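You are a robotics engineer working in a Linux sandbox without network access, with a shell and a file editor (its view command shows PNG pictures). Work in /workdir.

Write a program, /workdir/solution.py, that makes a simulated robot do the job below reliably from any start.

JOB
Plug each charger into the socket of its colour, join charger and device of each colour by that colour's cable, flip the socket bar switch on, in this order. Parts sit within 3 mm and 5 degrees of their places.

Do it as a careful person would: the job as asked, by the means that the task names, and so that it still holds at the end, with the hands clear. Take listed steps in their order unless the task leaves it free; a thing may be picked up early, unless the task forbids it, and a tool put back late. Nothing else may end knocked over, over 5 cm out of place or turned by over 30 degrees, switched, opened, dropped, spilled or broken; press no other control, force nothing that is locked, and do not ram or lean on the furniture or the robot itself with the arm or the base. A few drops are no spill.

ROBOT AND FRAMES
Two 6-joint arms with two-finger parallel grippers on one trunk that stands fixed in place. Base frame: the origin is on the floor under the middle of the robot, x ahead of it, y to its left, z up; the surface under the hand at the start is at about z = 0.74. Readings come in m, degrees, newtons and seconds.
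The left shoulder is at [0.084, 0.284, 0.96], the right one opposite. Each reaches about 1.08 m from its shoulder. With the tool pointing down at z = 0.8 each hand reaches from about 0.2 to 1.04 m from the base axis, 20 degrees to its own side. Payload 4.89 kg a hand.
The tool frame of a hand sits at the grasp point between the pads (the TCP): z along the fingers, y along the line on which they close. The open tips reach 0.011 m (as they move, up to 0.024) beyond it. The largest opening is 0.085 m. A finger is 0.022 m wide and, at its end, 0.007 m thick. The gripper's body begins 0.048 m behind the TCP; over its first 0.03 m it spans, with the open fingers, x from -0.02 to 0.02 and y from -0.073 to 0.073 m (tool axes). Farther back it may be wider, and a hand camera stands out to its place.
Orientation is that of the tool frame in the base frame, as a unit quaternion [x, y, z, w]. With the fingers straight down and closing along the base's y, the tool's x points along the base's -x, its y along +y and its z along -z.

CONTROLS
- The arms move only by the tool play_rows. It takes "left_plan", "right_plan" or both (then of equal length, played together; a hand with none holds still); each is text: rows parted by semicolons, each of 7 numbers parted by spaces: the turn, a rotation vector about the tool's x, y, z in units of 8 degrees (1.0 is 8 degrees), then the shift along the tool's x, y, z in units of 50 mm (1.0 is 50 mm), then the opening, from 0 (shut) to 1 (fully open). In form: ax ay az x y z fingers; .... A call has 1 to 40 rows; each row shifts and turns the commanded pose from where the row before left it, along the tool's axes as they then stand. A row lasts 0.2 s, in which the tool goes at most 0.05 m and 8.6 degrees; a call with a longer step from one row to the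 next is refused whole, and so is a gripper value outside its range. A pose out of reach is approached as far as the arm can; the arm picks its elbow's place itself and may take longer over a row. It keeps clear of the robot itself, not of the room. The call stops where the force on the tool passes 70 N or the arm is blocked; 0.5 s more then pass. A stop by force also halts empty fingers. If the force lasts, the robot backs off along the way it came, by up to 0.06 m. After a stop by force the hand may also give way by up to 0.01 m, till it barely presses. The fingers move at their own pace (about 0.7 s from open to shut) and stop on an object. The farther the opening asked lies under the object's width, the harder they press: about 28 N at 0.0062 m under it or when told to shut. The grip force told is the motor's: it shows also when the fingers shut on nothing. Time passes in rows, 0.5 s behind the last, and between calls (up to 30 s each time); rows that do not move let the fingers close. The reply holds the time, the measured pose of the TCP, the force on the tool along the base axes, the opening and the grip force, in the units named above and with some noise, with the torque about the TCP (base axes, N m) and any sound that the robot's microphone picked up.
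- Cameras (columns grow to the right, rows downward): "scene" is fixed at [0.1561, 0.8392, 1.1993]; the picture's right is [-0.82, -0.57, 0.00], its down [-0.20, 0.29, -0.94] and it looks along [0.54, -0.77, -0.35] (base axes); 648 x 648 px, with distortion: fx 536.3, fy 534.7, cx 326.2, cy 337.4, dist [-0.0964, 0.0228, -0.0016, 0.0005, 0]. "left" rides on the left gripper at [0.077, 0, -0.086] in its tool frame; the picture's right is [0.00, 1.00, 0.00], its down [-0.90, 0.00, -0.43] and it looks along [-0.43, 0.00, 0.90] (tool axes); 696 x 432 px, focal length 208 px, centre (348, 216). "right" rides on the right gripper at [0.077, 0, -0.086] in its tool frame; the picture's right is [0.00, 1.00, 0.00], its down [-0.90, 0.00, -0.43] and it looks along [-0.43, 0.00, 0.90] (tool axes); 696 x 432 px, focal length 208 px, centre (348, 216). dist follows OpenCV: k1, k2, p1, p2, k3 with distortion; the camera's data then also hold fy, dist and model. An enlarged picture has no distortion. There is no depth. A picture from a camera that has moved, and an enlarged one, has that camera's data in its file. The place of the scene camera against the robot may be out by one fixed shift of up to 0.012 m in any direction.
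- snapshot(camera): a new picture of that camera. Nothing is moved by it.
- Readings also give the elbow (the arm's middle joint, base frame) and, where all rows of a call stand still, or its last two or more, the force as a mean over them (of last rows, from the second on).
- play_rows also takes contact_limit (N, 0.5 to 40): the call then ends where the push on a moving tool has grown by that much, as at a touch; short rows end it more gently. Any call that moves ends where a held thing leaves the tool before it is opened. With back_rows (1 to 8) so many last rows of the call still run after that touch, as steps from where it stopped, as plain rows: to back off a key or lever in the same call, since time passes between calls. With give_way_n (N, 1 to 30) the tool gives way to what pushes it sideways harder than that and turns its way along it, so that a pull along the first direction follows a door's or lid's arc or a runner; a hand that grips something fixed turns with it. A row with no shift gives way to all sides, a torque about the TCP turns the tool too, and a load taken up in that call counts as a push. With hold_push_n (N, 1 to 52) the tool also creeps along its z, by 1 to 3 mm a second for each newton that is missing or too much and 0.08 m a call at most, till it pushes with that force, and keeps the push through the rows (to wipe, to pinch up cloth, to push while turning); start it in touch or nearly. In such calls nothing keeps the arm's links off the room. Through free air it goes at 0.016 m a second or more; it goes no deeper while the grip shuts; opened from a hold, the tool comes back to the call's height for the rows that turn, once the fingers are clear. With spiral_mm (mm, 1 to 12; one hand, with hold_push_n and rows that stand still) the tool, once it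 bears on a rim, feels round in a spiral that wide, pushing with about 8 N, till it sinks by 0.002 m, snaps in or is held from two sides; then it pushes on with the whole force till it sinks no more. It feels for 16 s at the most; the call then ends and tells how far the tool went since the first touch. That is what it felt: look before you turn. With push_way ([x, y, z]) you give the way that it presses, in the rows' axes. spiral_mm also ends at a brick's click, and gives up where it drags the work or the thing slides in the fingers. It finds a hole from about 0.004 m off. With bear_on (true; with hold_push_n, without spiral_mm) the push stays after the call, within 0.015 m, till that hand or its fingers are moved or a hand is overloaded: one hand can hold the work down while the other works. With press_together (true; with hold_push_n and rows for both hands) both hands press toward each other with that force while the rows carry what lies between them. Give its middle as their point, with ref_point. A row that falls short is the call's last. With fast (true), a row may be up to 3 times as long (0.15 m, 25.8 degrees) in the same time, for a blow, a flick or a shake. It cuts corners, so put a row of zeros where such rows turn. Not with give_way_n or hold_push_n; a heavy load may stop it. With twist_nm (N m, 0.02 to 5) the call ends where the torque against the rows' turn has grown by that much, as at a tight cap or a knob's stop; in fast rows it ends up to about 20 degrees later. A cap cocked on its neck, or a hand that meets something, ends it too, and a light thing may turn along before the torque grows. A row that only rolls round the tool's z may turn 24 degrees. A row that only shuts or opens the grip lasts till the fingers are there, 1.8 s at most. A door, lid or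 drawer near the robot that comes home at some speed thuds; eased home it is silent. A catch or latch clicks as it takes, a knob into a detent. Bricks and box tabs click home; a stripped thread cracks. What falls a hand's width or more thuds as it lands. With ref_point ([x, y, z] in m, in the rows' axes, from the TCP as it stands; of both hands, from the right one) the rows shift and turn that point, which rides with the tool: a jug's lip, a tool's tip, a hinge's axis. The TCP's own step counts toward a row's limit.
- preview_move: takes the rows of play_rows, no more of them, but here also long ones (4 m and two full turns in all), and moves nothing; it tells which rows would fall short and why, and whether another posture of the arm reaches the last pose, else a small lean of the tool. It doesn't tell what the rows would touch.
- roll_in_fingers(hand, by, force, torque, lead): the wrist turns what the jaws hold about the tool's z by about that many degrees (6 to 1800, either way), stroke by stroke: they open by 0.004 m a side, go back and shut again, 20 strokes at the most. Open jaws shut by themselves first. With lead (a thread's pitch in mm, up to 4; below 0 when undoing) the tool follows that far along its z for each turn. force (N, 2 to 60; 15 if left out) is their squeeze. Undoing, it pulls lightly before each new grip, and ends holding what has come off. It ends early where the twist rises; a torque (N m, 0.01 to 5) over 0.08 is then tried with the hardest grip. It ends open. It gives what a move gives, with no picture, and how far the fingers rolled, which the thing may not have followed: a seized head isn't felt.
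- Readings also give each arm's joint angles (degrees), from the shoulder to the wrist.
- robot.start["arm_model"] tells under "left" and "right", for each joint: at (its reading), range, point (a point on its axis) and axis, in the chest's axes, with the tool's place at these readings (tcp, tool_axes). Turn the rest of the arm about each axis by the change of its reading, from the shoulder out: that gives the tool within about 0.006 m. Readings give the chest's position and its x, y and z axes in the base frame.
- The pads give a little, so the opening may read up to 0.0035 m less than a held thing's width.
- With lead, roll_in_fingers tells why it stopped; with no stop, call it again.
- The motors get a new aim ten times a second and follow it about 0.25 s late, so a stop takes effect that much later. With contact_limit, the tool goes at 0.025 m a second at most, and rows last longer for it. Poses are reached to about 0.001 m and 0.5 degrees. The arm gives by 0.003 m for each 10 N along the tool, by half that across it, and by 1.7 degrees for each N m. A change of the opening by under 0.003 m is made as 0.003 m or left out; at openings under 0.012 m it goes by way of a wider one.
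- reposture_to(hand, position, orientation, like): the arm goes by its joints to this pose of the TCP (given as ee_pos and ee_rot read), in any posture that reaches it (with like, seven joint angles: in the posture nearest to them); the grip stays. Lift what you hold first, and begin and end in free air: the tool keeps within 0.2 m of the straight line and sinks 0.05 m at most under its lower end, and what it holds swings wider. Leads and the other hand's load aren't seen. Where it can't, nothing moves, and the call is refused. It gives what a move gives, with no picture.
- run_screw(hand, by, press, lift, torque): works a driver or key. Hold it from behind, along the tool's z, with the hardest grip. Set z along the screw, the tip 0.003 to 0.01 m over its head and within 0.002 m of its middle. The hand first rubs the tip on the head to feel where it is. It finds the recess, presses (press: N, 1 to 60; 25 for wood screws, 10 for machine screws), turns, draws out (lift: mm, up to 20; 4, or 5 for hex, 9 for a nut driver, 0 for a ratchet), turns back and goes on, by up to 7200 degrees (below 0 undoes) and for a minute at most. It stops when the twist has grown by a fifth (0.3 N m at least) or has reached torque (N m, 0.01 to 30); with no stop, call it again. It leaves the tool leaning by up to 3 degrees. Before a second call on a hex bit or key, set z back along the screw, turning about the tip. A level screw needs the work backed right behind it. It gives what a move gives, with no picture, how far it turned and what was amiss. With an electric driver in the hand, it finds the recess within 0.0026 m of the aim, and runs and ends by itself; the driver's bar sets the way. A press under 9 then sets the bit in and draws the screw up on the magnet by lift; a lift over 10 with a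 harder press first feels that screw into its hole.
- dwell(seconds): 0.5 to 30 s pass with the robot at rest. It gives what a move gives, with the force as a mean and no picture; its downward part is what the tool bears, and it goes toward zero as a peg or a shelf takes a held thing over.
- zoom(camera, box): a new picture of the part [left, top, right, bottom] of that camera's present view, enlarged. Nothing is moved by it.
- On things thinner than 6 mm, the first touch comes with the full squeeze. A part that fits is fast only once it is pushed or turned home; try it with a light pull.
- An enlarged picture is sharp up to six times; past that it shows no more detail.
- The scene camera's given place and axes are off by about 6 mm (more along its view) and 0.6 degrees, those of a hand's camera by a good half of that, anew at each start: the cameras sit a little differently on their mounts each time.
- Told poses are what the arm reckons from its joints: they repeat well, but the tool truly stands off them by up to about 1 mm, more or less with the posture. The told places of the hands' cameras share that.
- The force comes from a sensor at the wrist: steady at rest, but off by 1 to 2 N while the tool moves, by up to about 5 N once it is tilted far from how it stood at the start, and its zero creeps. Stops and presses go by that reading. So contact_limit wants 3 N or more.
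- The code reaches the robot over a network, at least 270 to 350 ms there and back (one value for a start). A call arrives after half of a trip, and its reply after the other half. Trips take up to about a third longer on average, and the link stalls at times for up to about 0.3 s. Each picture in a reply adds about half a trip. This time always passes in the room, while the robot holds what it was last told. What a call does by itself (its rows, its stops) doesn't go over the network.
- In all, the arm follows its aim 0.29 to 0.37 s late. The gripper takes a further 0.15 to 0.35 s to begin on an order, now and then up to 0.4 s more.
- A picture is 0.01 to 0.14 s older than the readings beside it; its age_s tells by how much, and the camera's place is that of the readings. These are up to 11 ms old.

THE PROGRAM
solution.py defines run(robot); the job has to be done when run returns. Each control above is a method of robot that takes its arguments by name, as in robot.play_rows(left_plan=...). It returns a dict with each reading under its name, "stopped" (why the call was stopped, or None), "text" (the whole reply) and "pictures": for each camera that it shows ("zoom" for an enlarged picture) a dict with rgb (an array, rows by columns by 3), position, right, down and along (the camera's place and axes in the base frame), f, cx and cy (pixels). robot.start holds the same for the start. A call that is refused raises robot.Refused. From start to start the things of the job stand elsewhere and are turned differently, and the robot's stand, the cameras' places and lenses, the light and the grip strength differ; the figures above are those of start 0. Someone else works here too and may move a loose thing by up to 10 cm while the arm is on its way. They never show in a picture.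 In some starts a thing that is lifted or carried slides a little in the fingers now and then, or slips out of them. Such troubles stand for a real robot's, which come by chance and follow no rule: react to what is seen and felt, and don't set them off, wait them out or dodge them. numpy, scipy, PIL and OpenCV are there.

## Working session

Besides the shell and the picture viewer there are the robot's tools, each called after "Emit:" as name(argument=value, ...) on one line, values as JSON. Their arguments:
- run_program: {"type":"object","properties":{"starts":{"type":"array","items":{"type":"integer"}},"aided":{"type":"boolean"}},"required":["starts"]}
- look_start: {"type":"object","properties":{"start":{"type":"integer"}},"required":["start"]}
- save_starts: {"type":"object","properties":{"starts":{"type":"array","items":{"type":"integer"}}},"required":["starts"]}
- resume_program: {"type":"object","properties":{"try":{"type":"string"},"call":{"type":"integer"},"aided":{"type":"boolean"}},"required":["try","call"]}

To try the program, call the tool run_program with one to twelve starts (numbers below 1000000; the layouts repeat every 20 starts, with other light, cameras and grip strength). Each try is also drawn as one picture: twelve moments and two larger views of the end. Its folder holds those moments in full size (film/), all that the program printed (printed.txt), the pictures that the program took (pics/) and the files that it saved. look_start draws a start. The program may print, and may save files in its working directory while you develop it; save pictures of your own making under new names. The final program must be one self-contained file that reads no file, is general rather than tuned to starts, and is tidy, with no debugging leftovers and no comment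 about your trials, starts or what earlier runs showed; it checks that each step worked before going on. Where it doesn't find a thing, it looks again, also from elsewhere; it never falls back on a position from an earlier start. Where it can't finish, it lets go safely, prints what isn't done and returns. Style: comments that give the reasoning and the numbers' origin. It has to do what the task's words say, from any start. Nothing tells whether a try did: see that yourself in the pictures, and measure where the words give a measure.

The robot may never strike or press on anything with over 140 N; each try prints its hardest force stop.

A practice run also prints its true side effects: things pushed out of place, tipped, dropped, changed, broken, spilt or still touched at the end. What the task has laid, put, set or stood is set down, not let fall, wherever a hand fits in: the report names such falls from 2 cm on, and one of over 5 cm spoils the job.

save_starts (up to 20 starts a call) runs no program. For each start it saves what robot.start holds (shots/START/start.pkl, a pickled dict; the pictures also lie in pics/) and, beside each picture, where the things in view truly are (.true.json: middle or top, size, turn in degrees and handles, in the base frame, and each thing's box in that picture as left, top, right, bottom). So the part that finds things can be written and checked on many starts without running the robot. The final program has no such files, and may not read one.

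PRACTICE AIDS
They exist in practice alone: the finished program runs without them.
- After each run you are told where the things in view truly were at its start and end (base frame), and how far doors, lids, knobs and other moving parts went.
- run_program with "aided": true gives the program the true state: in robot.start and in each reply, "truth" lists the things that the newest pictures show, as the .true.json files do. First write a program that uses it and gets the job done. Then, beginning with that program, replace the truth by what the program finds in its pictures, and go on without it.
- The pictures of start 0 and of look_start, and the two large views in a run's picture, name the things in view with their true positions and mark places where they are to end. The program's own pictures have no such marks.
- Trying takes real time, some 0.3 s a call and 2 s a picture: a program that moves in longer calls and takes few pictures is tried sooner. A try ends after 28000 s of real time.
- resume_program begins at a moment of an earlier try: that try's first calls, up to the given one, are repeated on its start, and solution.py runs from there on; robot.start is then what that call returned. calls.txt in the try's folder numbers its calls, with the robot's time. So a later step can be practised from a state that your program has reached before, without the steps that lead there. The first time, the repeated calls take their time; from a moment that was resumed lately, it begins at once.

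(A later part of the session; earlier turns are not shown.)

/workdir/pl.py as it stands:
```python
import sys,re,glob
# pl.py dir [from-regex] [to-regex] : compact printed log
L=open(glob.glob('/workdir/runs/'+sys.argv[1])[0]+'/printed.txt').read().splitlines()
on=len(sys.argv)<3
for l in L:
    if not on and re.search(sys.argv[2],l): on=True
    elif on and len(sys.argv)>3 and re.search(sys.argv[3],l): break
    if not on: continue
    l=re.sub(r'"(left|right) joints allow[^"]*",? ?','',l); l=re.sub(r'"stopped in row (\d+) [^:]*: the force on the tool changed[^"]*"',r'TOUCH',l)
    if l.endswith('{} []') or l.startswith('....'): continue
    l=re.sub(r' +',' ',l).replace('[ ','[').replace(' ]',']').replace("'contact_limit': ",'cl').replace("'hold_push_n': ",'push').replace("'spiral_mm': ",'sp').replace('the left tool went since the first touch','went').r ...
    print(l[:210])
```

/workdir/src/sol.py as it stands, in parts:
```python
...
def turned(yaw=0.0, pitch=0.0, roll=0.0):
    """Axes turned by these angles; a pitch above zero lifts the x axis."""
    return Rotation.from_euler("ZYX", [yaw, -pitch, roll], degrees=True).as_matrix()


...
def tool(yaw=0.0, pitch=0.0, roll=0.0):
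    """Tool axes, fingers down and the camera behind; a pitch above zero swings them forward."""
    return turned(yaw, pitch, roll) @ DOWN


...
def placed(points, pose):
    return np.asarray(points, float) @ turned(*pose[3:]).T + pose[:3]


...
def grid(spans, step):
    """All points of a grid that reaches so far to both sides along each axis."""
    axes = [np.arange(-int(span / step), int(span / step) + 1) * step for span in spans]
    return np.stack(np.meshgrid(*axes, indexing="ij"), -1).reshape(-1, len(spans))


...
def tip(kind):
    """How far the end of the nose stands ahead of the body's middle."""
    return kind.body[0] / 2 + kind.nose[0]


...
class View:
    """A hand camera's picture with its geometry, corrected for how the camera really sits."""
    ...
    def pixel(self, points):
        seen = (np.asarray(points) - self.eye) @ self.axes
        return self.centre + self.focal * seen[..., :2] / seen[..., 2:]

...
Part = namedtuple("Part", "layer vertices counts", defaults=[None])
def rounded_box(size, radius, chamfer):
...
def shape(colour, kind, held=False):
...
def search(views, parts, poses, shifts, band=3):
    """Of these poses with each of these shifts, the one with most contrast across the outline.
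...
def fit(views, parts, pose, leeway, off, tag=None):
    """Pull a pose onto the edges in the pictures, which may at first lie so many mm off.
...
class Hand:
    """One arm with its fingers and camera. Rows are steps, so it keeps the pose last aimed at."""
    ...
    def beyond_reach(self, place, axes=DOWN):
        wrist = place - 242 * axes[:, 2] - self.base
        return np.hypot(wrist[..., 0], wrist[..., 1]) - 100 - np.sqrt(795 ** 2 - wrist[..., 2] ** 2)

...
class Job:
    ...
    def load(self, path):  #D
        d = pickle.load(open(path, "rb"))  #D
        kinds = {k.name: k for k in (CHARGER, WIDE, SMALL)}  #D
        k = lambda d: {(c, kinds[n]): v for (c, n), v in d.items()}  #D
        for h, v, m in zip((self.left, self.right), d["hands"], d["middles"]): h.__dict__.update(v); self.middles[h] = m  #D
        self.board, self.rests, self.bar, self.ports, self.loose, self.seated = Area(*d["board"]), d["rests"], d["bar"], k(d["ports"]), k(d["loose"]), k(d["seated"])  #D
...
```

View /workdir/runs/015_start12/film.png

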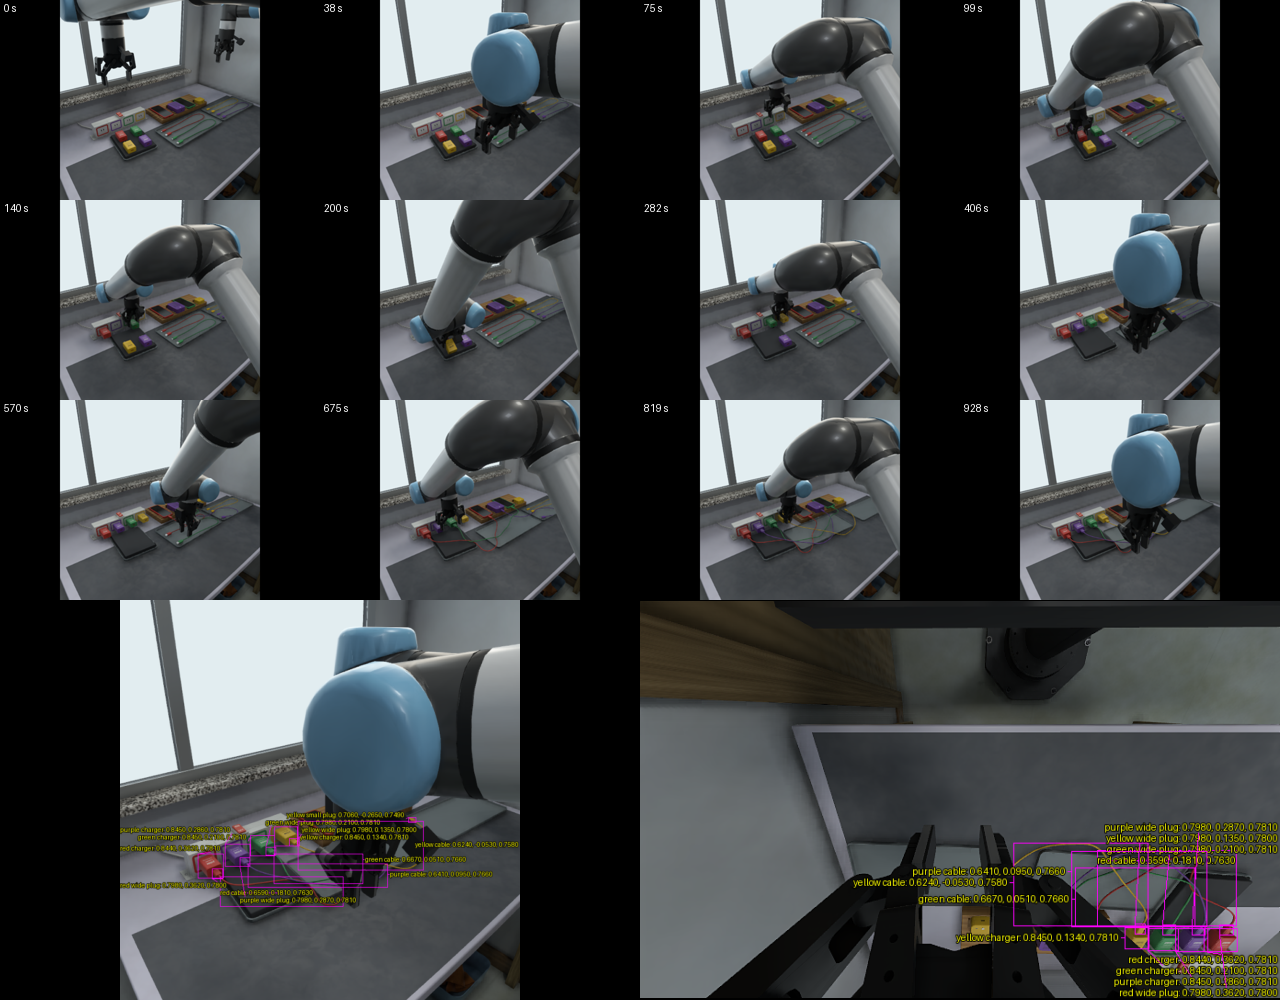

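View /workdir/runs/015_start12/fit_101_lying.jpg

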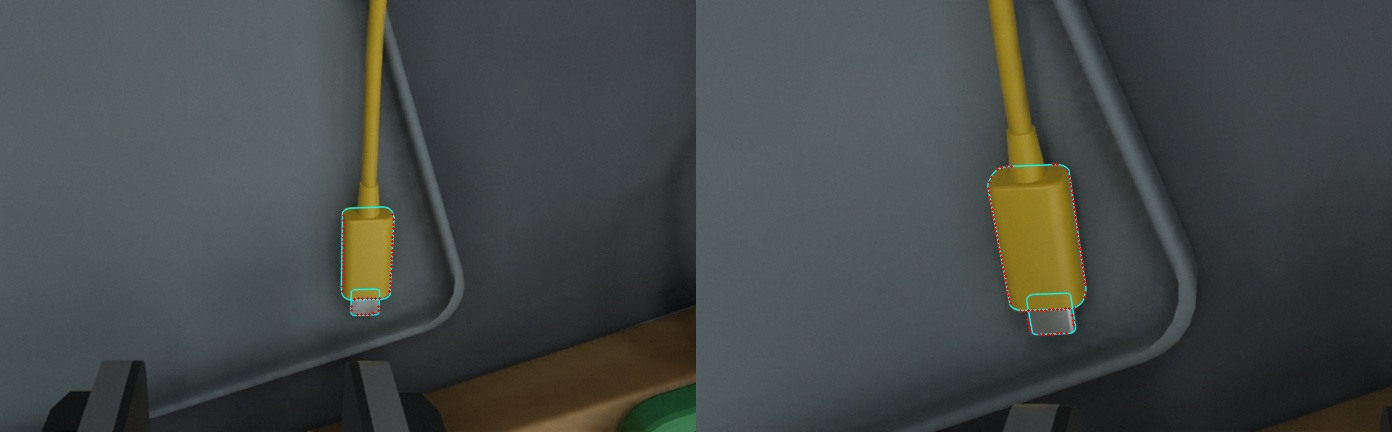

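```bash
cd /workdir && cat lm.py mont.py | head -50; python3 pl.py 015_start12 '^board' '^=====' | cut -c1-400 | head -20
```

```text
import sys,pickle,glob,cv2
from mont import mont
# lm.py dir tags|a:b cols scale
d=glob.glob('runs/'+sys.argv[1]+'*')[0]
L=pickle.load(open(d+'/log.pkl','rb'))
q=sys.argv[2]
if ':' in q: a,b=map(int,q.split(':')); K=range(a,min(b,len(L)))
elif q[0].isdigit(): K=list(map(int,q.split(',')))
else: K=[i for i,l in enumerate(L) if l['tag'] in q.split(',')]
mont([L[k]['pic']['rgb'][...,::-1].copy() for k in K],sys.argv[5] if len(sys.argv)>5 else 'v/a.png',int(sys.argv[3]) if len(sys.argv)>3 else 3,float(sys.argv[4]) if len(sys.argv)>4 else .75,['%d %s'%(k,L[k]['tag']) for k in K])
import sys, cv2, numpy as np
def mont(files, out, cols=3, scale=1.0, labels=None):
    ims=[cv2.imread(f) if isinstance(f,str) else f for f in files]
    ims=[cv2.resize(i,None,fx=scale,fy=scale,interpolation=cv2.INTER_AREA if scale<1 else cv2.INTER_CUBIC) for i in ims]
    h=max(i.shape[0] for i in ims); w=max(i.shape[1] for i in ims)
    rows=(len(ims)+cols-1)//cols
    M=np.zeros((rows*h,cols*w,3),np.uint8)
    for k,i in enumerate(ims):
        r,c=divmod(k,cols); M[r*h:r*h+i.shape[0],c*w:c*w+i.shape[1]]=i
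        t=labels[k] if labels else (files[k][-28:] if isinstance(files[k],str) else str(k))
        cv2.putText(M,t,(c*w+4,r*h+14),0,0.45,(0,255,255),1)
    cv2.imwrite(out,M)
if __name__=='__main__':
    mont(sys.argv[4:],sys.argv[1],int(sys.argv[2]),float(sys.argv[3]))
board Area(pose=array([836. , -139.5, 768. , -1.1, 0 , 0.]), half=array([92.6, 195.8])) [763.5 7.1 778. -1.1 0 0.] [757.1 -281.9 778. -1.1 0 0.] [760.5 -185.9 778. -1.1 0 0.] [761.8 -89.2 778. -1.1 0 0.] 7162
loose rw[664 95 748 90] yw[665 -282 748 87] gw[579 94 748 90] pw[581 -278 748 87] rs[703 93 748 90] ys[705 -283 748 88] gs[619 93 748 90] ps[621 -280 748 87]
loose rw[665 91 748 90] yw[665 -282 748 87] gw[580 92 748 90] pw[581 -278 748 87] rs[705 91 748 90] ys[705 -283 748 88] gs[620 91 748 90] ps[621 -280 748 87] rc[768 308 777 -6] yc[674 317 780 -6] gc[760 230 776
 fit 18 port [864.7 133.8 779.6 0 0 -0.1] 0.80
 fit 20 port [864.8 210. 779.3 0 0 -0.1] 0.98
 fit 22 port [864.8 286. 779.2 0 0 -0.2] 0.74
 fit 24 port [864.8 362. 779.4 0 0 -0.1] 0.95
```

```bash
cd /workdir && python3 tab.py '015_start5' '^.c' | cut -c1-330; python3 mont.py v/a.png 2 1.0 runs/015_start12/fit_035_taken.jpg runs/015_start12/fit_036_held.jpg runs/015_start12/fit_037_held.jpg runs/015_start12/fit_049_taken.jpg
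```

```text
##### 015_start5
rc0 79| T#27(0.0 -0.5 -1.6;0.92) H#28(-10.4 0.1 -6.7;0.21) <trouble: the red charger does not sit in the fingers as it s>
rc1 105| T#31(0.1 -0.8 -2.8;0.95) H#32(0.8 -0.1 -3.6;0.66) t[2.2 -0.1 -0.3] p13SNAP[18.2 0.5 -1.4]
gc0 134| <elsewhere green charger [529.5 253.4 778.3  10.7   0.    0. > T#37(0.0 -0.5 -1.2;0.87) H#38(1.1 -0.4 -2.7;0.63) t[1.4 -0.2 -0.3] sp5s[9.2 0.3 0.2] p19SNAP[17.0 0.2 -1.2]
pc0 172| <elsewhere purple charger [436.2 237.1 778.4   9.    0.    0.> T#43(-0.3 -0.9 -0.7;0.90) H#44(0.5 -0.2 -4.3;0.44) t[2.7 0.4 0.1] p19[13.1 0.8 -1.5] p29[21.4 0.6 -2.7] H#45(-8.4 -0.3 0.6;0.54) t[3.7 0.2 0.8] p16SNAP[17.0 0.1 0.0]
yc0 221| <elsewhere yellow charger [426.  315.8 779.9   7.2   0.    0.> T#50(-0.5 -0.4 -1.7;0.79) H#51(3.7 0.1 -10.7;0.54) t[3.7 -0.2 -0.6] p21[9.0 -0.2 -7.4] p27[19.2 0.0 -10.1] H#52(-7.3 0.2 -10.8;0.22) <trouble: the yellow charger does not sit in the fingers as i>
yc1 268| T#55(-0.2 -0.5 -1.6;0.75) H#56(3.6 -0.1 -10.8;0.50) t[4.0 -0.9 -0.9] p22[8.0 -0.6 -6.2] p27[17.4 -0.2 -10.9] H#57(-7.1 0.1 -7.2;0.24) <trouble: the yellow charger does not sit in the fingers as i>
yc2 311| T#60(-0.2 -0.3 -2.4;0.73) H#61(3.6 -0.3 -10.8;0.48) t[4.2 0.1 -0.3] p21[8.2 0.3 -6.3] p26[19.0 0.1 -10.1] H#62(-7.3 -0.4 -11.9;0.23) <trouble: the yellow charger does not sit in the fingers as i>
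yc3 355| T#65(0.4 0.3 19.4;0.55) H#66(-2.1 -0.3 24.8;0.43) t[0.5 -0.7 -0.5] sp18s[4.3 0.2 -0.7] p17[17.8 -0.8 -2.4] p32[20.3 -1.6 -2.6] H#67(-3.7 -0.5 38.0;0.35) <trouble: the yellow charger does not sit in the fingers as i>
```

View /workdir/v/a.png

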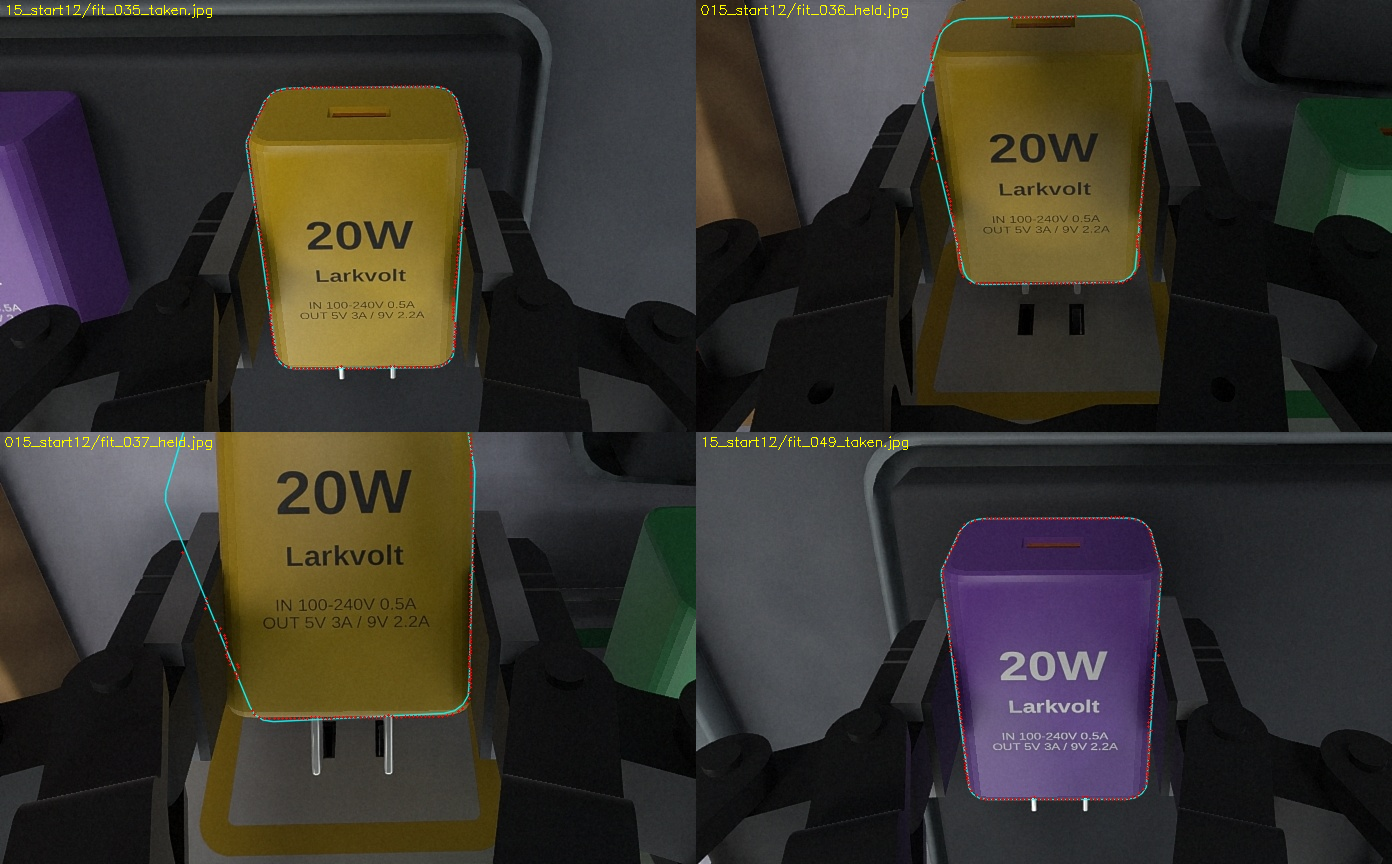

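```bash
cd /workdir && python3 pl.py 015_start10 '===== red small' '===== green wide' | grep -v 'fit \|believed\|carry\|floor' | cut -c1-200; python3 pl.py 015_start10 '===== yellow small' 'END' | grep -v 'fit \|believed\|carry\|floor' | cut -c1-200; grep '^board' runs/015_start10/printed.txt | cut -c1-250
```

```text
===== red small plug 0 left t 239.3
 l t 257.2 [755.1 91.1 768.3] [90.3 -0.1 -0.1] F [-1. -0.5 1.3] o 21.2 {cl5} [TOUCH]
 rest [951.1 -46.8 793.7]
 missed right [951.1 -46.8 807.7] [-1.5 1.5 -0.4]
 r t 276.2 [951.6 -46.8 795.8] [-107.9 -37.7 -0.1] F [-1.3 -0.6 0.] o 0.0 {cl5} [TOUCH]
 r t 277.8 [951.5 -47.1 795.5] [-107.5 -38.7 0.4] F [-6.7 -1.7 17.4] o 0.0 {push48, 'bear_on': True} []
 tip off [-2.5 -0.3 -0.8] [0. 0.1 -0.]
 l t 283.8 [780.4 8. 796.7] [-0.3 -1. -0.1] F [-1.8 0.1 -0.9] o 12.2 {cl4} [TOUCH]
 tip off [2.4 -0.7 -0.8] [-0.1 -0.1 -0.]
 tip off [2.4 -0.7 -0.8] [-0.1 -0.1 -0.]
 l t 286.8 [788.6 8.5 797.] [-0.3 -1.8 -0.] F [-13.1 1.3 1.3] o 12.2 {push20} ['heard: snap']
 tip off [10.3 -0.1 -0.8] [-0.1 -0.9 0.1]
 tip off [10.3 -0.1 -0.8] [-0.1 -0.9 0.1]
 tip off [10.3 -0.1 -0.8] [-0.1 -0.9 0.1]
 tip off [10.3 -0.1 -0.5] [-0.2 -0.2 -0.]
 missed right [911.5 -290. 950.] [-0.7 2. -21.8]
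 missed right [350. -340. 1010.] [-0.5 -1.2 -3.]
===== purple small plug 0 right t 299.3
 missed left [350. 340. 1010.] [-0.3 0.3 -2.1]
 missed right [749. -116.3 823.] [-1.7 1.1 -0.9]
 r t 323.0 [669.9 -279.8 768.] [90.2 0 0.2] F [-1. 0.3 0.6] o 22.0 {cl5} [TOUCH]
 rest [937.1 -38.2 793.7]
 l t 341.8 [937.1 -37.7 795.8] [107.9 -38.1 0.1] F [-1. 0.4 1.1] o 0.0 {cl5} [TOUCH]
 l t 343.4 [937. -37.5 795.5] [107.6 -38.8 -0.3] F [-5.9 1.9 18.4] o 0.0 {push48, 'bear_on': True} []
 tip off [-2.2 -0.2 0.5] [-0.3 -0.1 -0.]
 r t 349.0 [781.2 -86.6 806.6] [-0.7 -2.3 0.2] F [-2.2 0.2 1.3] o 12.2 {cl4} [TOUCH]
 tip off [1.2 -0.3 0.3] [-0.3 -0.1 0.1]
 r t 366.7 [784.3 -86.6 807.6] [-0.5 -2.6 -1.6] F [-8. 0.8 2.] o 12.2 {push9, sp2} ['went: [0.0027, -0.0001, 0.0009]']
 tip off [4.1 -0.9 1.2] [-0. -0.5 -1.8]
 r t 369.7 [790. -86.1 807.] [-0.8 -3.2 -1.3] F [-15.2 0.8 -0.9] o 12.2 {push20} ['heard: snap']
 tip off [9.6 -0.4 0.4] [-0.4 -1. -1.4]
 tip off [9.6 -0.4 0.4] [-0.4 -1. -1.4]
 tip off [9.6 -0.4 0.4] [-0.4 -1. -1.4]
 tip off [9.5 -0.6 1.1] [-0.4 -0.5 -1.5]
 missed right [790.1 -86.4 860.] [0.2 -0.9 2.4]
 missed left [897. 290. 950.] [-2.1 -3.6 -20.7]
===== green small plug 0 right t 384.4
 r t 402.6 [670.6 90.3 768.3] [89.8 0.2 0.2] F [-0.8 0.4 0.7] o 21.2 {cl5} [TOUCH]
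 rest [935.1 -42.2 793.7]
 l t 421.3 [935.6 -40.7 795.8] [108.4 -37.8 0.2] F [-0.8 1.1 0.8] o 0.0 {cl5} [TOUCH]
 l t 422.9 [935.4 -40.5 795.5] [107.7 -38.9 -0.2] F [-5.6 2.9 18.] o 0.0 {push48, 'bear_on': True} []
 tip off [-2.7 0.7 0.4] [0.3 0.1 -0.2]
 r t 428.4 [782.9 -181.2 797.] [-0.7 -1.7 -0.5] F [-2.7 0.3 1.9] o 12.2 {cl4} [TOUCH]
 tip off [0.4 0.2 0.7] [0.3 0.1 -0.2]
 r t 446.0 [786.8 -181.5 797.1] [-0.6 -3. -0.1] F [-8.4 0.5 2.1] o 12.2 {push9, sp2} ['went: [0.0034, -0.0003, 0.0002]']
 tip off [3.8 0 0.3] [0.4 -1.1 0.2]
 r t 449.0 [794.6 -183.2 797.] [-1.2 -3.1 -0.9] F [-13.9 -1.2 0.8] o 12.2 {push20} ['heard: snap']
 tip off [11.6 -2.2 0.2] [-0.2 -1.3 -0.7]
 tip off [11.6 -2.2 0.2] [-0.2 -1.3 -0.7]
 tip off [11.6 -2.2 0.2] [-0.2 -1.3 -0.7]
 tip off [11.3 -2.2 1.1] [0.1 -0.8 -0.5]
 missed right [794.1 -182.6 860.] [-1.6 0.1 1.6]
 missed left [895.4 290. 950.] [-1.5 -1.8 -20.3]
 missed left [350. 340. 1010.] [0. -1.9 -0.7]
===== yellow small plug 0 right t 774.8
 missed left [350. 340. 1010.] [-1.4 -2.2 -4.]
 elsewhere yellow small plug [744.6 -272.3 747.6 -41. 0 0.]
 r t 802.2 [743.3 -272.4 768.1] [-39.6 0 0.] F [-1.5 0.7 2.7] o 21.2 {cl5} []
 rest [935.1 -42.2 793.7]
 missed left [935.1 -42.2 807.7] [-0.1 2.2 -0.7]
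 l t 819.8 [935.3 -42.1 796.] [108.2 -38.1 -0.2] F [-1. 1.5 1.7] o 0.0 {cl5} [TOUCH]
 l t 821.4 [935.1 -41.8 795.7] [107.6 -39.1 -0.7] F [-6.2 2.9 17.5] o 0.0 {push48, 'bear_on': True} []
 tip off [-2.7 -0.1 -0.5] [-0.1 0.3 0.2]
 r t 827.2 [787.6 -278.8 802.4] [-0.8 5. 0.] F [-2.5 0 -0.2] o 12.2 {cl4} [TOUCH]
 tip off [2.1 -0.2 -0.2] [-0.1 0.2 0.2]
 tip off [2.1 -0.2 -0.2] [-0.1 0.2 0.2]
 r t 830.3 [796.6 -280.3 802.3] [-1. 4.6 -0.2] F [-12.7 -2.3 3.] o 12.2 {push20} []
 tip off [10.9 -1.9 -0.5] [-0.3 -0.3 -0.1]
 r t 833.3 [806.5 -282.9 802.2] [-0.5 4.2 -0.7] F [-18. -9.4 4.1] o 13.0 {push26.0} []
 tip off [20.7 -4.5 -0.8] [0.1 -0.6 -0.5]
 tip off [20.1 -4.3 -0.3] [-0.3 0.2 -0.2]
 missed right [776.6 -278.6 802.7] [-0.9 1.6 1.1]
 tip off [-2.8 -0.3 -0.9] [-0.1 -0.1 -0.3]
 r t 842.1 [788. -280. 802.4] [-0.9 4.8 0.] F [-1.6 0.3 0.1] o 12.2 {cl4} []
 tip off [4.8 -0.3 -0.4] [-0. -0.3 0.2]
 tip off [4.8 -0.3 -0.4] [-0. -0.3 0.2]
 r t 845.1 [805.5 -280.5 802.6] [-0.9 4.2 -0.1] F [-9. -0.7 2.3] o 12.2 {push20} []
 tip off [22.1 -0.8 -0.5] [-0. -0.9 0.1]
 r t 848.2 [815.9 -282.7 802.9] [-1.2 4.1 -0.4] F [-17.6 -6. 3.9] o 12.2 {push26.0} []
 tip off [32.4 -3.2 -0.2] [-0.4 -1. -0.3]
 tip off [31.9 -1.6 1.2] [0.1 -0.2 0.3]
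 missed left [895.1 290. 950.] [-0.7 -2.1 -22.5]
 missed left [350. 340. 1010.] [0.1 -0.2 -2.1]
 r t 869.5 [742.9 -271.8 769.1] [-40.4 4.5 0.1] F [-0.9 -0.1 1.7] o 12.2 {cl5} [TOUCH]
 trouble: the opening for the yellow small plug is not where it was
===== yellow small plug 1 right t 872.9
board Area(pose=array([903. , -138. , 768. , 6.2, 0 , 0.]), half=array([93.6, 197.2])) [843.3 -289.5 778. 6.2 0 0.] 6728
loose ys[758 -287 748 -20]
 r t 892.2 [754.3 -284.4 768.] [-20.3 0 0.1] F [-0.9 0.2 1.] o 18.0 {cl5} [TOUCH]
 rest [950.5 -37.4 793.7]
 l t 909.4 [950.7 -37. 795.7] [114.1 -37.9 -0.1] F [-0.8 1.1 1.3] o 0.0 {cl5} [TOUCH]
 l t 911.0 [950.6 -36.9 795.4] [113.7 -38.8 -0.4] F [-6.2 2.6 17.6] o 0.0 {push48, 'bear_on': True} []
 tip off [-2.5 -0.4 -0.3] [5.9 0.1 -0.]
 r t 916.5 [817. -290.3 804.2] [5.6 2.5 0.1] F [-2.6 0.2 0.] o 12.2 {cl4} [TOUCH]
 tip off [1. -0.1 0.1] [5.9 0.1 -0.]
 r t 934.1 [823.4 -292. 805.7] [5.8 0.1 1.] F [-8.4 -0.2 2.2] o 12.2 {push9, sp2} ['went: [0.0063, -0.002, 0.0018]', 'stopped in row 2 (right hand): it sank and bears again, or is held from two sides;
 tip off [6.4 -1.4 0.7] [6.2 -2.4 0.9]
 r t 937.0 [831.4 -292.3 804.7] [5.7 -0.4 0.8] F [-12.2 -2.5 1.2] o 12.2 {push20} []
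 tip off [14.3 -1.9 -0.5] [6. -2.9 0.7]
 r t 940.1 [842.7 -294. 805.4] [5.8 -0.8 0.5] F [-16.1 -8.3 2.3] o 12.2 {push26.0} ['heard: snap']
 tip off [25.5 -3.7 0.] [6.1 -3.2 0.4]
 tip off [25.2 -3.7 0.2] [6. -2.9 0.6]
 missed left [910.6 290. 950.] [-1.9 -1.2 -23.5]
 missed right [350. -340. 1010.] [-1.6 0.2 -2.3]
 l t 971.3 [953.8 247.8 848.9] [-0.2 19.9 0.3] F [-0.4 0.8 1.7] o 0.0 {cl10} ['heard: click', TOUCH]
 missed left [350. 340. 1010.] [-0.4 -2.3 -2.]
board Area(pose=array([ 879. , -134.5,  768. ,    0. ,    0. ,    0. ]), half=array([ 92.5, 197. ])) [803.  10. 778.   0.   0.   0.] [ 803.  -279.5  778.     0.     0.     0. ] [ 805.  -183.2  778.     0.     0.     0. ] [804.  -86.3 778.    0.    0.
board Area(pose=array([ 903. , -138. ,  768. ,    6.2,    0. ,    0. ]), half=array([ 93.6, 197.2])) [ 843.3 -289.5  778.     6.2    0.     0. ] 6728
```

```bash
cd /workdir && head -c 600 runs/015_start10/calls.txt; echo; grep -n 'bear_on' runs/015_start10/calls.txt | cut -c1-200; grep -h -A1 "bear_on" runs/01[0-4]*/printed.txt | cut -c1-250 | head -20; ls runs
```

```text
1 1.5 s play_rows
2 2.1 s zoom
3 4.0 s play_rows
4 4.4 s zoom
5 7.0 s play_rows
6 9.7 s play_rows
7 10.1 s zoom
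8 12.0 s play_rows
9 12.4 s zoom
10 15.1 s play_rows
11 15.6 s zoom
12 18.4 s play_rows
13 18.8 s zoom
14 21.8 s play_rows
15 22.2 s zoom
16 24.8 s play_rows
17 25.2 s zoom
18 33.1 s play_rows
19 36.3 s play_rows
20 36.9 s zoom
21 38.6 s play_rows
22 39.1 s zoom
23 41.7 s play_rows
24 42.1 s zoom
25 45.0 s play_rows
26 45.4 s zoom
27 48.4 s play_rows
28 48.8 s zoom
29 51.4 s play_rows
30 51.8 s zoom
31 58.0 s play_rows
32 58.4 s zoom
33 64.1 s play_rows
34 67.2 s play_rows
35 67.7 s 
002_start0
003_start0
004_start0
005_start0
006_start0
007_start0
008_start0
009_start0
010_start0
011_start20
011_start40
012_start20
013_start20
013_start40
013_start60
014_start10
014_start14
014_start18
014_start19
014_start4
014_start5
014_start6
014_start7
015_start0
015_start10
015_start12
015_start17
015_start4
015_start5
```

```bash
cd /workdir && python3 lm.py 015_start10 survey 2 1.0 && python3 - <<'E'
import json,glob
for s in sorted(glob.glob('/workdir/shots/*'),key=lambda p:int(p.split('/')[-1]))[:20]:
    T={}
    for f in glob.glob(s+'/pics/*.true.json'):
        d=json.load(open(f))
        for t in (d if isinstance(d,list) else d.get('things',d)):
            if isinstance(t,dict): T[t['name']]=t
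    if s.endswith('/0'): print(list(T)); print([T[k] for k in T if 'tray' in k or 'board' in k][:3])
    break
E
```

```text
['red charger', 'green charger', 'yellow charger', 'purple charger', 'red cable', 'red wide plug', 'red small plug', 'green cable', 'green wide plug', 'green small plug', 'yellow cable', 'yellow wide plug', 'yellow small plug', 'purple cable', 'purple wide plug', 'purple small plug']
[]
```

View /workdir/v/a.png

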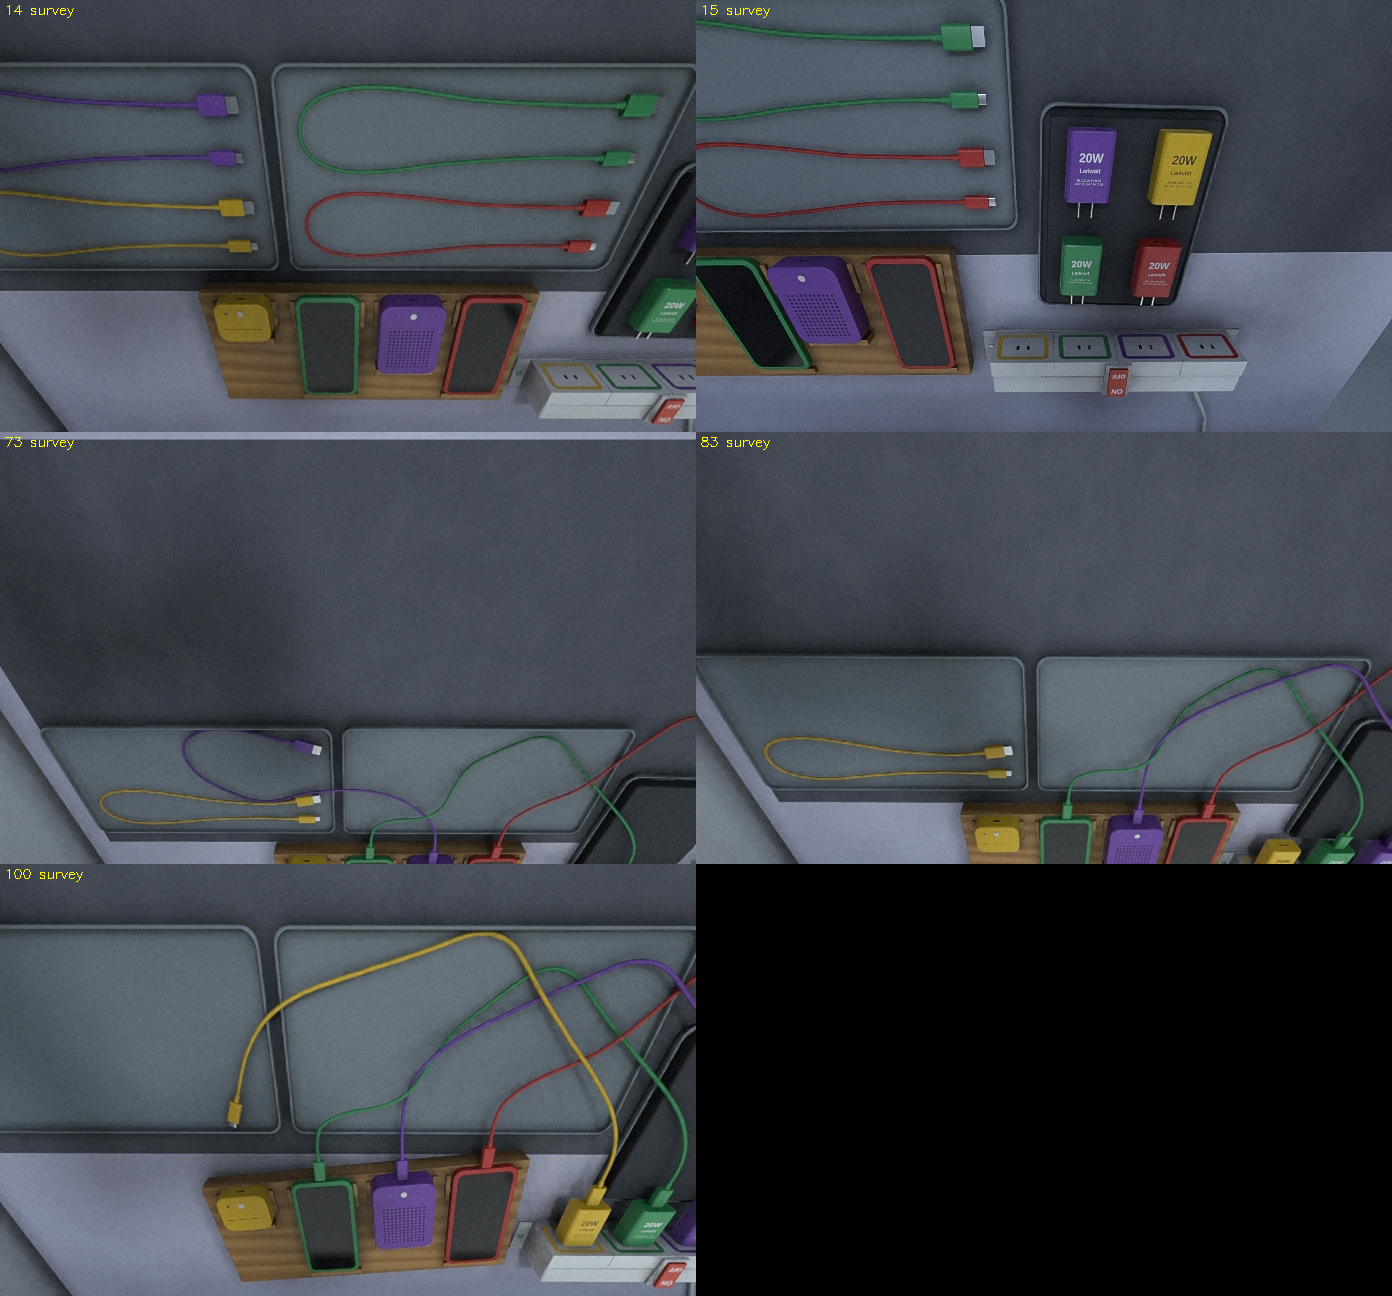

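```bash
cd /workdir && cat > t6.py <<'E'
import pickle,sys,glob,numpy as np,cv2,importlib.util
spec=importlib.util.spec_from_file_location('sol','src/sol.py'); S=importlib.util.module_from_spec(spec); spec.loader.exec_module(S)
st=pickle.load(open('shots/10/start.pkl','rb'))
class R: start=st
H=S.Hand(R,'left'); print(H.base)
d=pickle.load(open(sorted(glob.glob('runs/015_start10/state_*'))[0],'rb'))
r=d['rests']; print(d['board'])
for lo,hi in ((-340,-200),(-200,-100),(-100,0),(0,80)):
    q=r[(r[:,1]>lo)&(r[:,1]<hi)]
    if len(q):
        axes=S.tool(108,-38); p=np.c_[q,np.full(len(q),768)]-axes@[-11,0,24]
        b=H.beyond_reach(p,axes); print(lo,hi,len(q),q.min(0),q.max(0),b.min(),b.max(),p[b.argmin()])
E
python3 t6.py; cat kin.py | head -60
```

```text
[ 59.9 420.  960. ]
(array([ 879. , -134.5,  768. ,    0. ,    0. ,    0. ]), array([ 92.5, 197. ]))
-340 -200 5671 [ 880 -316] [ 956 -238] 31.589477875704006 136.57245672123815 [ 878.1 -233.2  793.7]
-200 -100 531 [ 930 -129] [ 955 -101] 17.518531077762873 42.86929545598639 [938.1 -95.2 793.7]
-100 0 939 [936 -99] [955 -41] -8.395185019147789 30.418775717290487 [934.1 -37.2 793.7]
import sys; sys.path.insert(0,'src')
from core import *
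st=pickle.load(open('shots/0/start.pkl','rb')); AM=st['arm_model']
CH=np.array([0,0,960.])
def fk(side,q):
    m=AM[side]; R=np.eye(3); t=np.zeros(3); pts=[]; ax=[]
    for p,axis,at,a in zip(m['point'],m['axis'],m['at'],q):
        p=np.array(p)*1000; Rj=Rot.from_rotvec(np.array(axis)*np.radians(a-at)).as_matrix()
        pts.append(R@p+t+CH); ax.append(R@np.array(axis)); t=t+R@(p-Rj@p); R=R@Rj
    return R@(np.array(m['tcp'])*1000)+t+CH,R@np.array(m['tool_axes']).T,np.array(pts),np.array(ax)
def ik(side,p,R,q0=None):
    q0=np.array(q0 if q0 is not None else AM[side]['at'],float); lo,hi=np.array(AM[side]['range']).T
    def res(q):
        a,B,*_=fk(side,q); return np.r_[a-p,Rot.from_matrix(B.T@R).as_rotvec()*300,(q-q0)*1e-4]
    s=least_squares(res,q0,bounds=(lo-1e-3,hi+1e-3)); return s.x,np.abs(s.fun[:6]).max()
def links(side,p,R):
    q,e=ik(side,p,R); a,B,P,A=fk(side,q)
    segs=[(P[3],P[4]),(P[4],P[5]),(P[5],P[6]),(P[6],a-40*B[:,2]),(a+B@[77,0,-86],a-86*B[:,2]),(a+B@[0,-50,-70],a+B@[0,50,-70])]
    return q,e,np.concatenate([np.linspace(u,v,12) for u,v in segs]),P
if __name__=='__main__':
  for sh in ((-50,0),(0,0),(100,0),(100,-50)):
    s=np.r_[sh,0]
    for az,lean in ((15,38),(30,40),(30,30),(45,35),(20,25),(0,30)):
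        out=[]
        for side,sg,other,ports in (('left',1,'right',(-38,-133,-228)),('right',-1,'left',(57,))):
            Q=turned(0,0,0)@turned(sg*az)@tool(sg*90,-lean); H=np.array([845,-30,768.])+s; t=H-Q[:,2]*24.5
            q,e,A,P=links(side,t,Q); D=[]
            for y in ports:
                for x in (640,683):
                    _,e2,B,_=links(other,np.array([x,y,800.])+s,tool()); D.append(np.linalg.norm(A[:,None]-B[None],axis=2).min())
            out.append('%s elbow %.0f err %.1f minz %.0f gap %.0f'%(side[0],q[3],e,P[3:,2].min(),min(D)))
        print(sh,az,lean,' | '.join(out))
```

```bash
cd /workdir && cat > t7.py <<'E'
import pickle,sys,glob,re,numpy as np,cv2,importlib.util
spec=importlib.util.spec_from_file_location('sol','src/sol.py'); S=importlib.util.module_from_spec(spec); spec.loader.exec_module(S)
from mont import mont
arr=lambda s:np.array(s.split(),float)
def cases(pat,tags=('taken',),kinds='c'):
    for d in sorted(glob.glob('runs/'+pat)):
        L=pickle.load(open(d+'/log.pkl','rb')); last=None
        for l in open(d+'/printed.txt'):
            if m:=re.match(r'===== (\w+) (\w)',l): col,kind=m[1],m[2]
            elif m:=re.match(r'   fit (\d+) (taken|held)',l): last=(int(m[1]),m[2])
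            elif (m:=re.match(r'   believed \[(.*)\]',l)) and last:
                e=L[last[0]-1]
                if last[1] in tags and kind in kinds: yield d[5:],last[0],col,{'c':S.CHARGER,'w':S.WIDE,'s':S.SMALL}[kind],S.View(e['pic'],e['offset'],e['mount'],e['cast']),arr(m[1])
                last=None
if __name__=='__main__':
  out={}
  for d,n,col,kind,v,b in cases('015_*'):
    V=S.rounded_box(kind.body,kind.rounding,kind.rounding/4); row=[]
    for nm,cnt in (('all',None),('ends',lambda p:(p[:,0]<-14)|(p[:,0]>26.5)),('ends2',lambda p:(p[:,0]<-14)|((p[:,0]>26.5)&(abs(p[:,1])<15)))):
        p,s=S.fit([v],[S.Part(col,V,cnt)],b,[5,2,5,1,8,0],2)
        e=p-b; R=S.turned(b[3]); e[:3]=e[:3]@R
        tipe=(S.placed(S.tip(kind)*S.X,p)-S.placed(S.tip(kind)*S.X,b))@R
        row.append('%s %s %.2f'%(np.r_[e[[0,1,2,4]]],tipe[[0,2]],s)); out.setdefault(nm,[]).append(np.r_[e[[0,1,2,4]],tipe[[0,2]]])
    print(d,n,col[0],'%.0f'%b[4],' | '.join(row[1:]))
  for k,v in out.items(): print(k,np.median(v,0),1.5*np.median(abs(v-np.median(v,0)),0))
E
python3 t7.py
```

```text
015_start0 27 r -0 [ 0.5 -1.1 -0.7 -1.4] [ 0.5 -1.8] 0.93 | [ 0.5 -1.1 -0.7 -1.4] [ 0.5 -1.7] 0.91
015_start0 33 g -0 [ 0.3 -1.  -0.3 -1.5] [ 0.2 -1.5] 0.86 | [ 0.3 -1.1 -0.4 -1.5] [ 0.3 -1.5] 0.87
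015_start0 39 g -14 [ 1.  -1.4 -1.3 -0.3] [ 0.9 -1.5] 0.90 | [ 1.  -1.4 -1.3 -0.3] [ 0.9 -1.5] 0.89
015_start10 27 r -0 [ 0.5 -0.7 -1.1  0.3] [ 0.5 -0.8] 0.96 | [ 0.5 -0.7 -1.1  0.4] [ 0.5 -0.7] 0.97
015_start10 32 g -0 [ 0.4 -0.1 -1.   0.9] [ 0.4 -0.3] 0.93 | [ 0.4 -0.1 -1.   0.9] [ 0.4 -0.2] 0.96
015_start10 36 y -0 [-0.  -0.7 -0.4 -0.5] [-0.  -0.7] 0.99 | [-0.  -0.7 -0.3 -0.5] [-0.  -0.7] 0.99
015_start10 40 p -0 [ 0.2  0.1  0.2 -0.2] [ 0.2 -0. ] 0.96 | [ 0.1  0.2  0.2 -0.3] [ 0.1 -0. ] 0.95
015_start12 27 r -0 [-0.2  0.1 -0.5 -0.6] [-0.2 -1. ] 0.96 | [-0.2  0.1 -0.5 -0.6] [-0.2 -1. ] 0.95
015_start12 31 g -0 [ 0.   0.  -0.6  0.4] [ 0.  -0.4] 0.99 | [ 0.   0.  -0.7  0.5] [ 0.  -0.3] 0.99
015_start12 35 y -0 [-0.   0.2 -0.5 -0.4] [-0.  -0.8] 0.99 | [-0.1  0.3 -0.5 -0.4] [-0.1 -0.8] 0.98
015_start12 40 y -0 [ 0.1  0.6 -1.2 -0.3] [ 0.1 -1.4] 0.99 | [ 0.1  0.6 -1.2 -0.3] [ 0.1 -1.4] 0.98
015_start12 44 y -0 [-0.2  0.4 -0.6 -0.2] [-0.2 -0.8] 0.98 | [-0.2  0.4 -0.6 -0.2] [-0.2 -0.7] 0.98
015_start12 49 p -0 [ 0.2  0.  -0.3 -0.3] [ 0.2 -0.6] 0.99 | [ 0.2  0.1 -0.3 -0.3] [ 0.2 -0.5] 0.99
015_start17 27 r -0 [-0.3  0.2 -0.3 -0.6] [-0.3 -0.7] 0.96 | [-0.3  0.2 -0.3 -0.6] [-0.3 -0.7] 0.97
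015_start17 32 g -0 [-0.   0.1 -0.4 -0.1] [-0.  -0.5] 0.97 | [-0.   0.1 -0.4 -0. ] [-0.  -0.4] 1.00
015_start17 36 y -0 [-0.2  0.4 -0.8 -0.2] [-0.2 -1. ] 0.99 | [-0.2  0.4 -0.8 -0.2] [-0.2 -0.9] 0.99
015_start17 42 y -0 [-0.2  0.4 -0.7 -0.1] [-0.2 -0.8] 0.98 | [-0.2  0.5 -0.7 -0.1] [-0.2 -0.8] 0.99
015_start17 46 p -0 [-0.2  0.1 -0.5  0.1] [-0.2 -0.4] 0.99 | [-0.2  0.1 -0.5  0.1] [-0.2 -0.4] 0.99
015_start4 27 g -0 [-0.1  0.4 -1.1 -1.2] [-0.1 -2. ] 0.92 | [-0.1  0.4 -1.1 -1.2] [-0.1 -2. ] 0.93
015_start4 35 r -0 [-0.   0.4 -0.7 -1.6] [-0.1 -1.9] 0.96 | [-0.   0.4 -0.7 -1.6] [-0.1 -1.9] 0.96
015_start4 40 r -0 [ 0.3  0.6 -1.1 -1.6] [ 0.3 -2.3] 0.95 | [ 0.3  0.6 -1.1 -1.6] [ 0.3 -2.3] 0.96
015_start5 27 r -0 [ 0.  -0.4 -0.1 -1.3] [ 0.  -1.1] 0.94 | [ 0.  -0.4 -0.1 -1.2] [ 0.  -1.1] 0.94
015_start5 31 r -12 [ 0.2 -0.7 -0.1 -2.7] [-0.3 -2.1] 0.91 | [ 0.2 -0.7 -0.2 -2.6] [-0.3 -2.1] 0.91
015_start5 37 g -0 [ 0.1 -0.4 -0.4 -0.5] [ 0.1 -0.8] 0.99 | [ 0.1 -0.4 -0.4 -0.4] [ 0.1 -0.7] 0.99
015_start5 43 p -0 [-0.2 -0.7 -0.2 -0.1] [-0.2 -0.3] 0.97 | [-0.2 -0.7 -0.2 -0.1] [-0.2 -0.3] 0.97
015_start5 50 y -0 [-0.1 -0.3 -0.6 -0.6] [-0.1 -1.1] 0.99 | [-0.1 -0.3 -0.6 -0.5] [-0.1 -1. ] 0.98
015_start5 55 y -0 [ 0.2 -0.3 -0.7 -0.3] [ 0.2 -0.9] 0.97 | [ 0.1 -0.3 -0.7 -0.3] [ 0.1 -0.9] 0.98
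015_start5 60 y -0 [ 0.1 -0.3 -0.7 -1.1] [ 0.1 -1.5] 0.98 | [ 0.1 -0.3 -0.7 -1. ] [ 0.1 -1.5] 0.98
015_start5 65 y -12 [ 2.6 -0.4 -4.3 15.2] [3.5 7.3] 0.40 | [ 2.7 -0.4 -8.4 -4.8] [  1.8 -11.9] 0.41
all [ 0.1 -0.  -0.7 -0.   0.1 -0.8] [0.3 0.5 0.3 0.6 0.3 0.6]
ends [ 0.   0.  -0.6 -0.3  0.  -0.8] [0.2 0.6 0.4 0.4 0.3 0.7]
ends2 [ 0.   0.  -0.6 -0.4  0.  -0.9] [0.2 0.5 0.4 0.5 0.3 0.8]
```

```bash
cd /workdir && cat > t8.py <<'E'
from t7 import *
for d,n,col,kind,v,b in cases('015_start5',('held',)):
    if n!=28: continue
    V=S.rounded_box(kind.body,kind.rounding,kind.rounding/4); parts=[S.Part(col,V,lambda p:(p[:,0]<-14)|(p[:,0]>26.5))]
    p=S.search([v],parts,[b+[0,0,0,0,k,0] for k in range(-30,31,5)],S.grid((15,0,20),1.0))
    p,s=S.fit([v],parts,p,[5,2,5,1,8,0],2); print(p-b,s)
    im=v.picture['rgb'][...,::-1].copy()
    for q,c in ((b,(0,255,255)),(p,(255,255,0))): cv2.polylines(im,[cv2.convexHull(v.pixel(S.placed(V,q)).astype(np.int32))],True,c,1)
    cv2.imwrite('v/a.png',im)
out={}
for d,n,col,kind,v,b in cases('015_*',('taken','held'),'ws'):
    p,s=S.fit([v],S.shape(col,kind,True),b,[5,2,5,1,8,0],1.5)
    e=p-b; R=S.turned(b[3]); e[:3]=e[:3]@R
    tipe=(S.placed(S.tip(kind)*S.X,p)-S.placed(S.tip(kind)*S.X,b))@R
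    out.setdefault(kind.name,[]).append(np.r_[e[[0,1,2,4]],tipe[[0,2]],s])
for k,v in out.items(): print(k,len(v),np.median(v,0),np.std(v,0),np.min(v,0),np.max(v,0))
E
python3 t8.py
```

```text
[-11.2  -0.  -10.8  -0.6  32.1   0. ] 0.31932773109243695
small plug 24 [-0.8 -0.   1.   0.2 -0.9  0.8  0.8] [0.6 0.6 0.8 1.1 0.6 0.8 0. ] [-1.8 -1.  -0.8 -2.7 -1.8 -0.7  0.7] [0.6 1.2 2.2 1.7 0.6 2.2 0.9]
wide plug 27 [ 0.8  0.  -1.   1.5  0.8 -0.4  0.8] [0.5 0.3 0.6 1.3 0.4 0.5 0.1] [-0.1 -0.7 -2.9 -0.1 -0.1 -1.5  0.6] [ 2.   0.8 -0.1  7.5  1.9  0.5  0.9]
```

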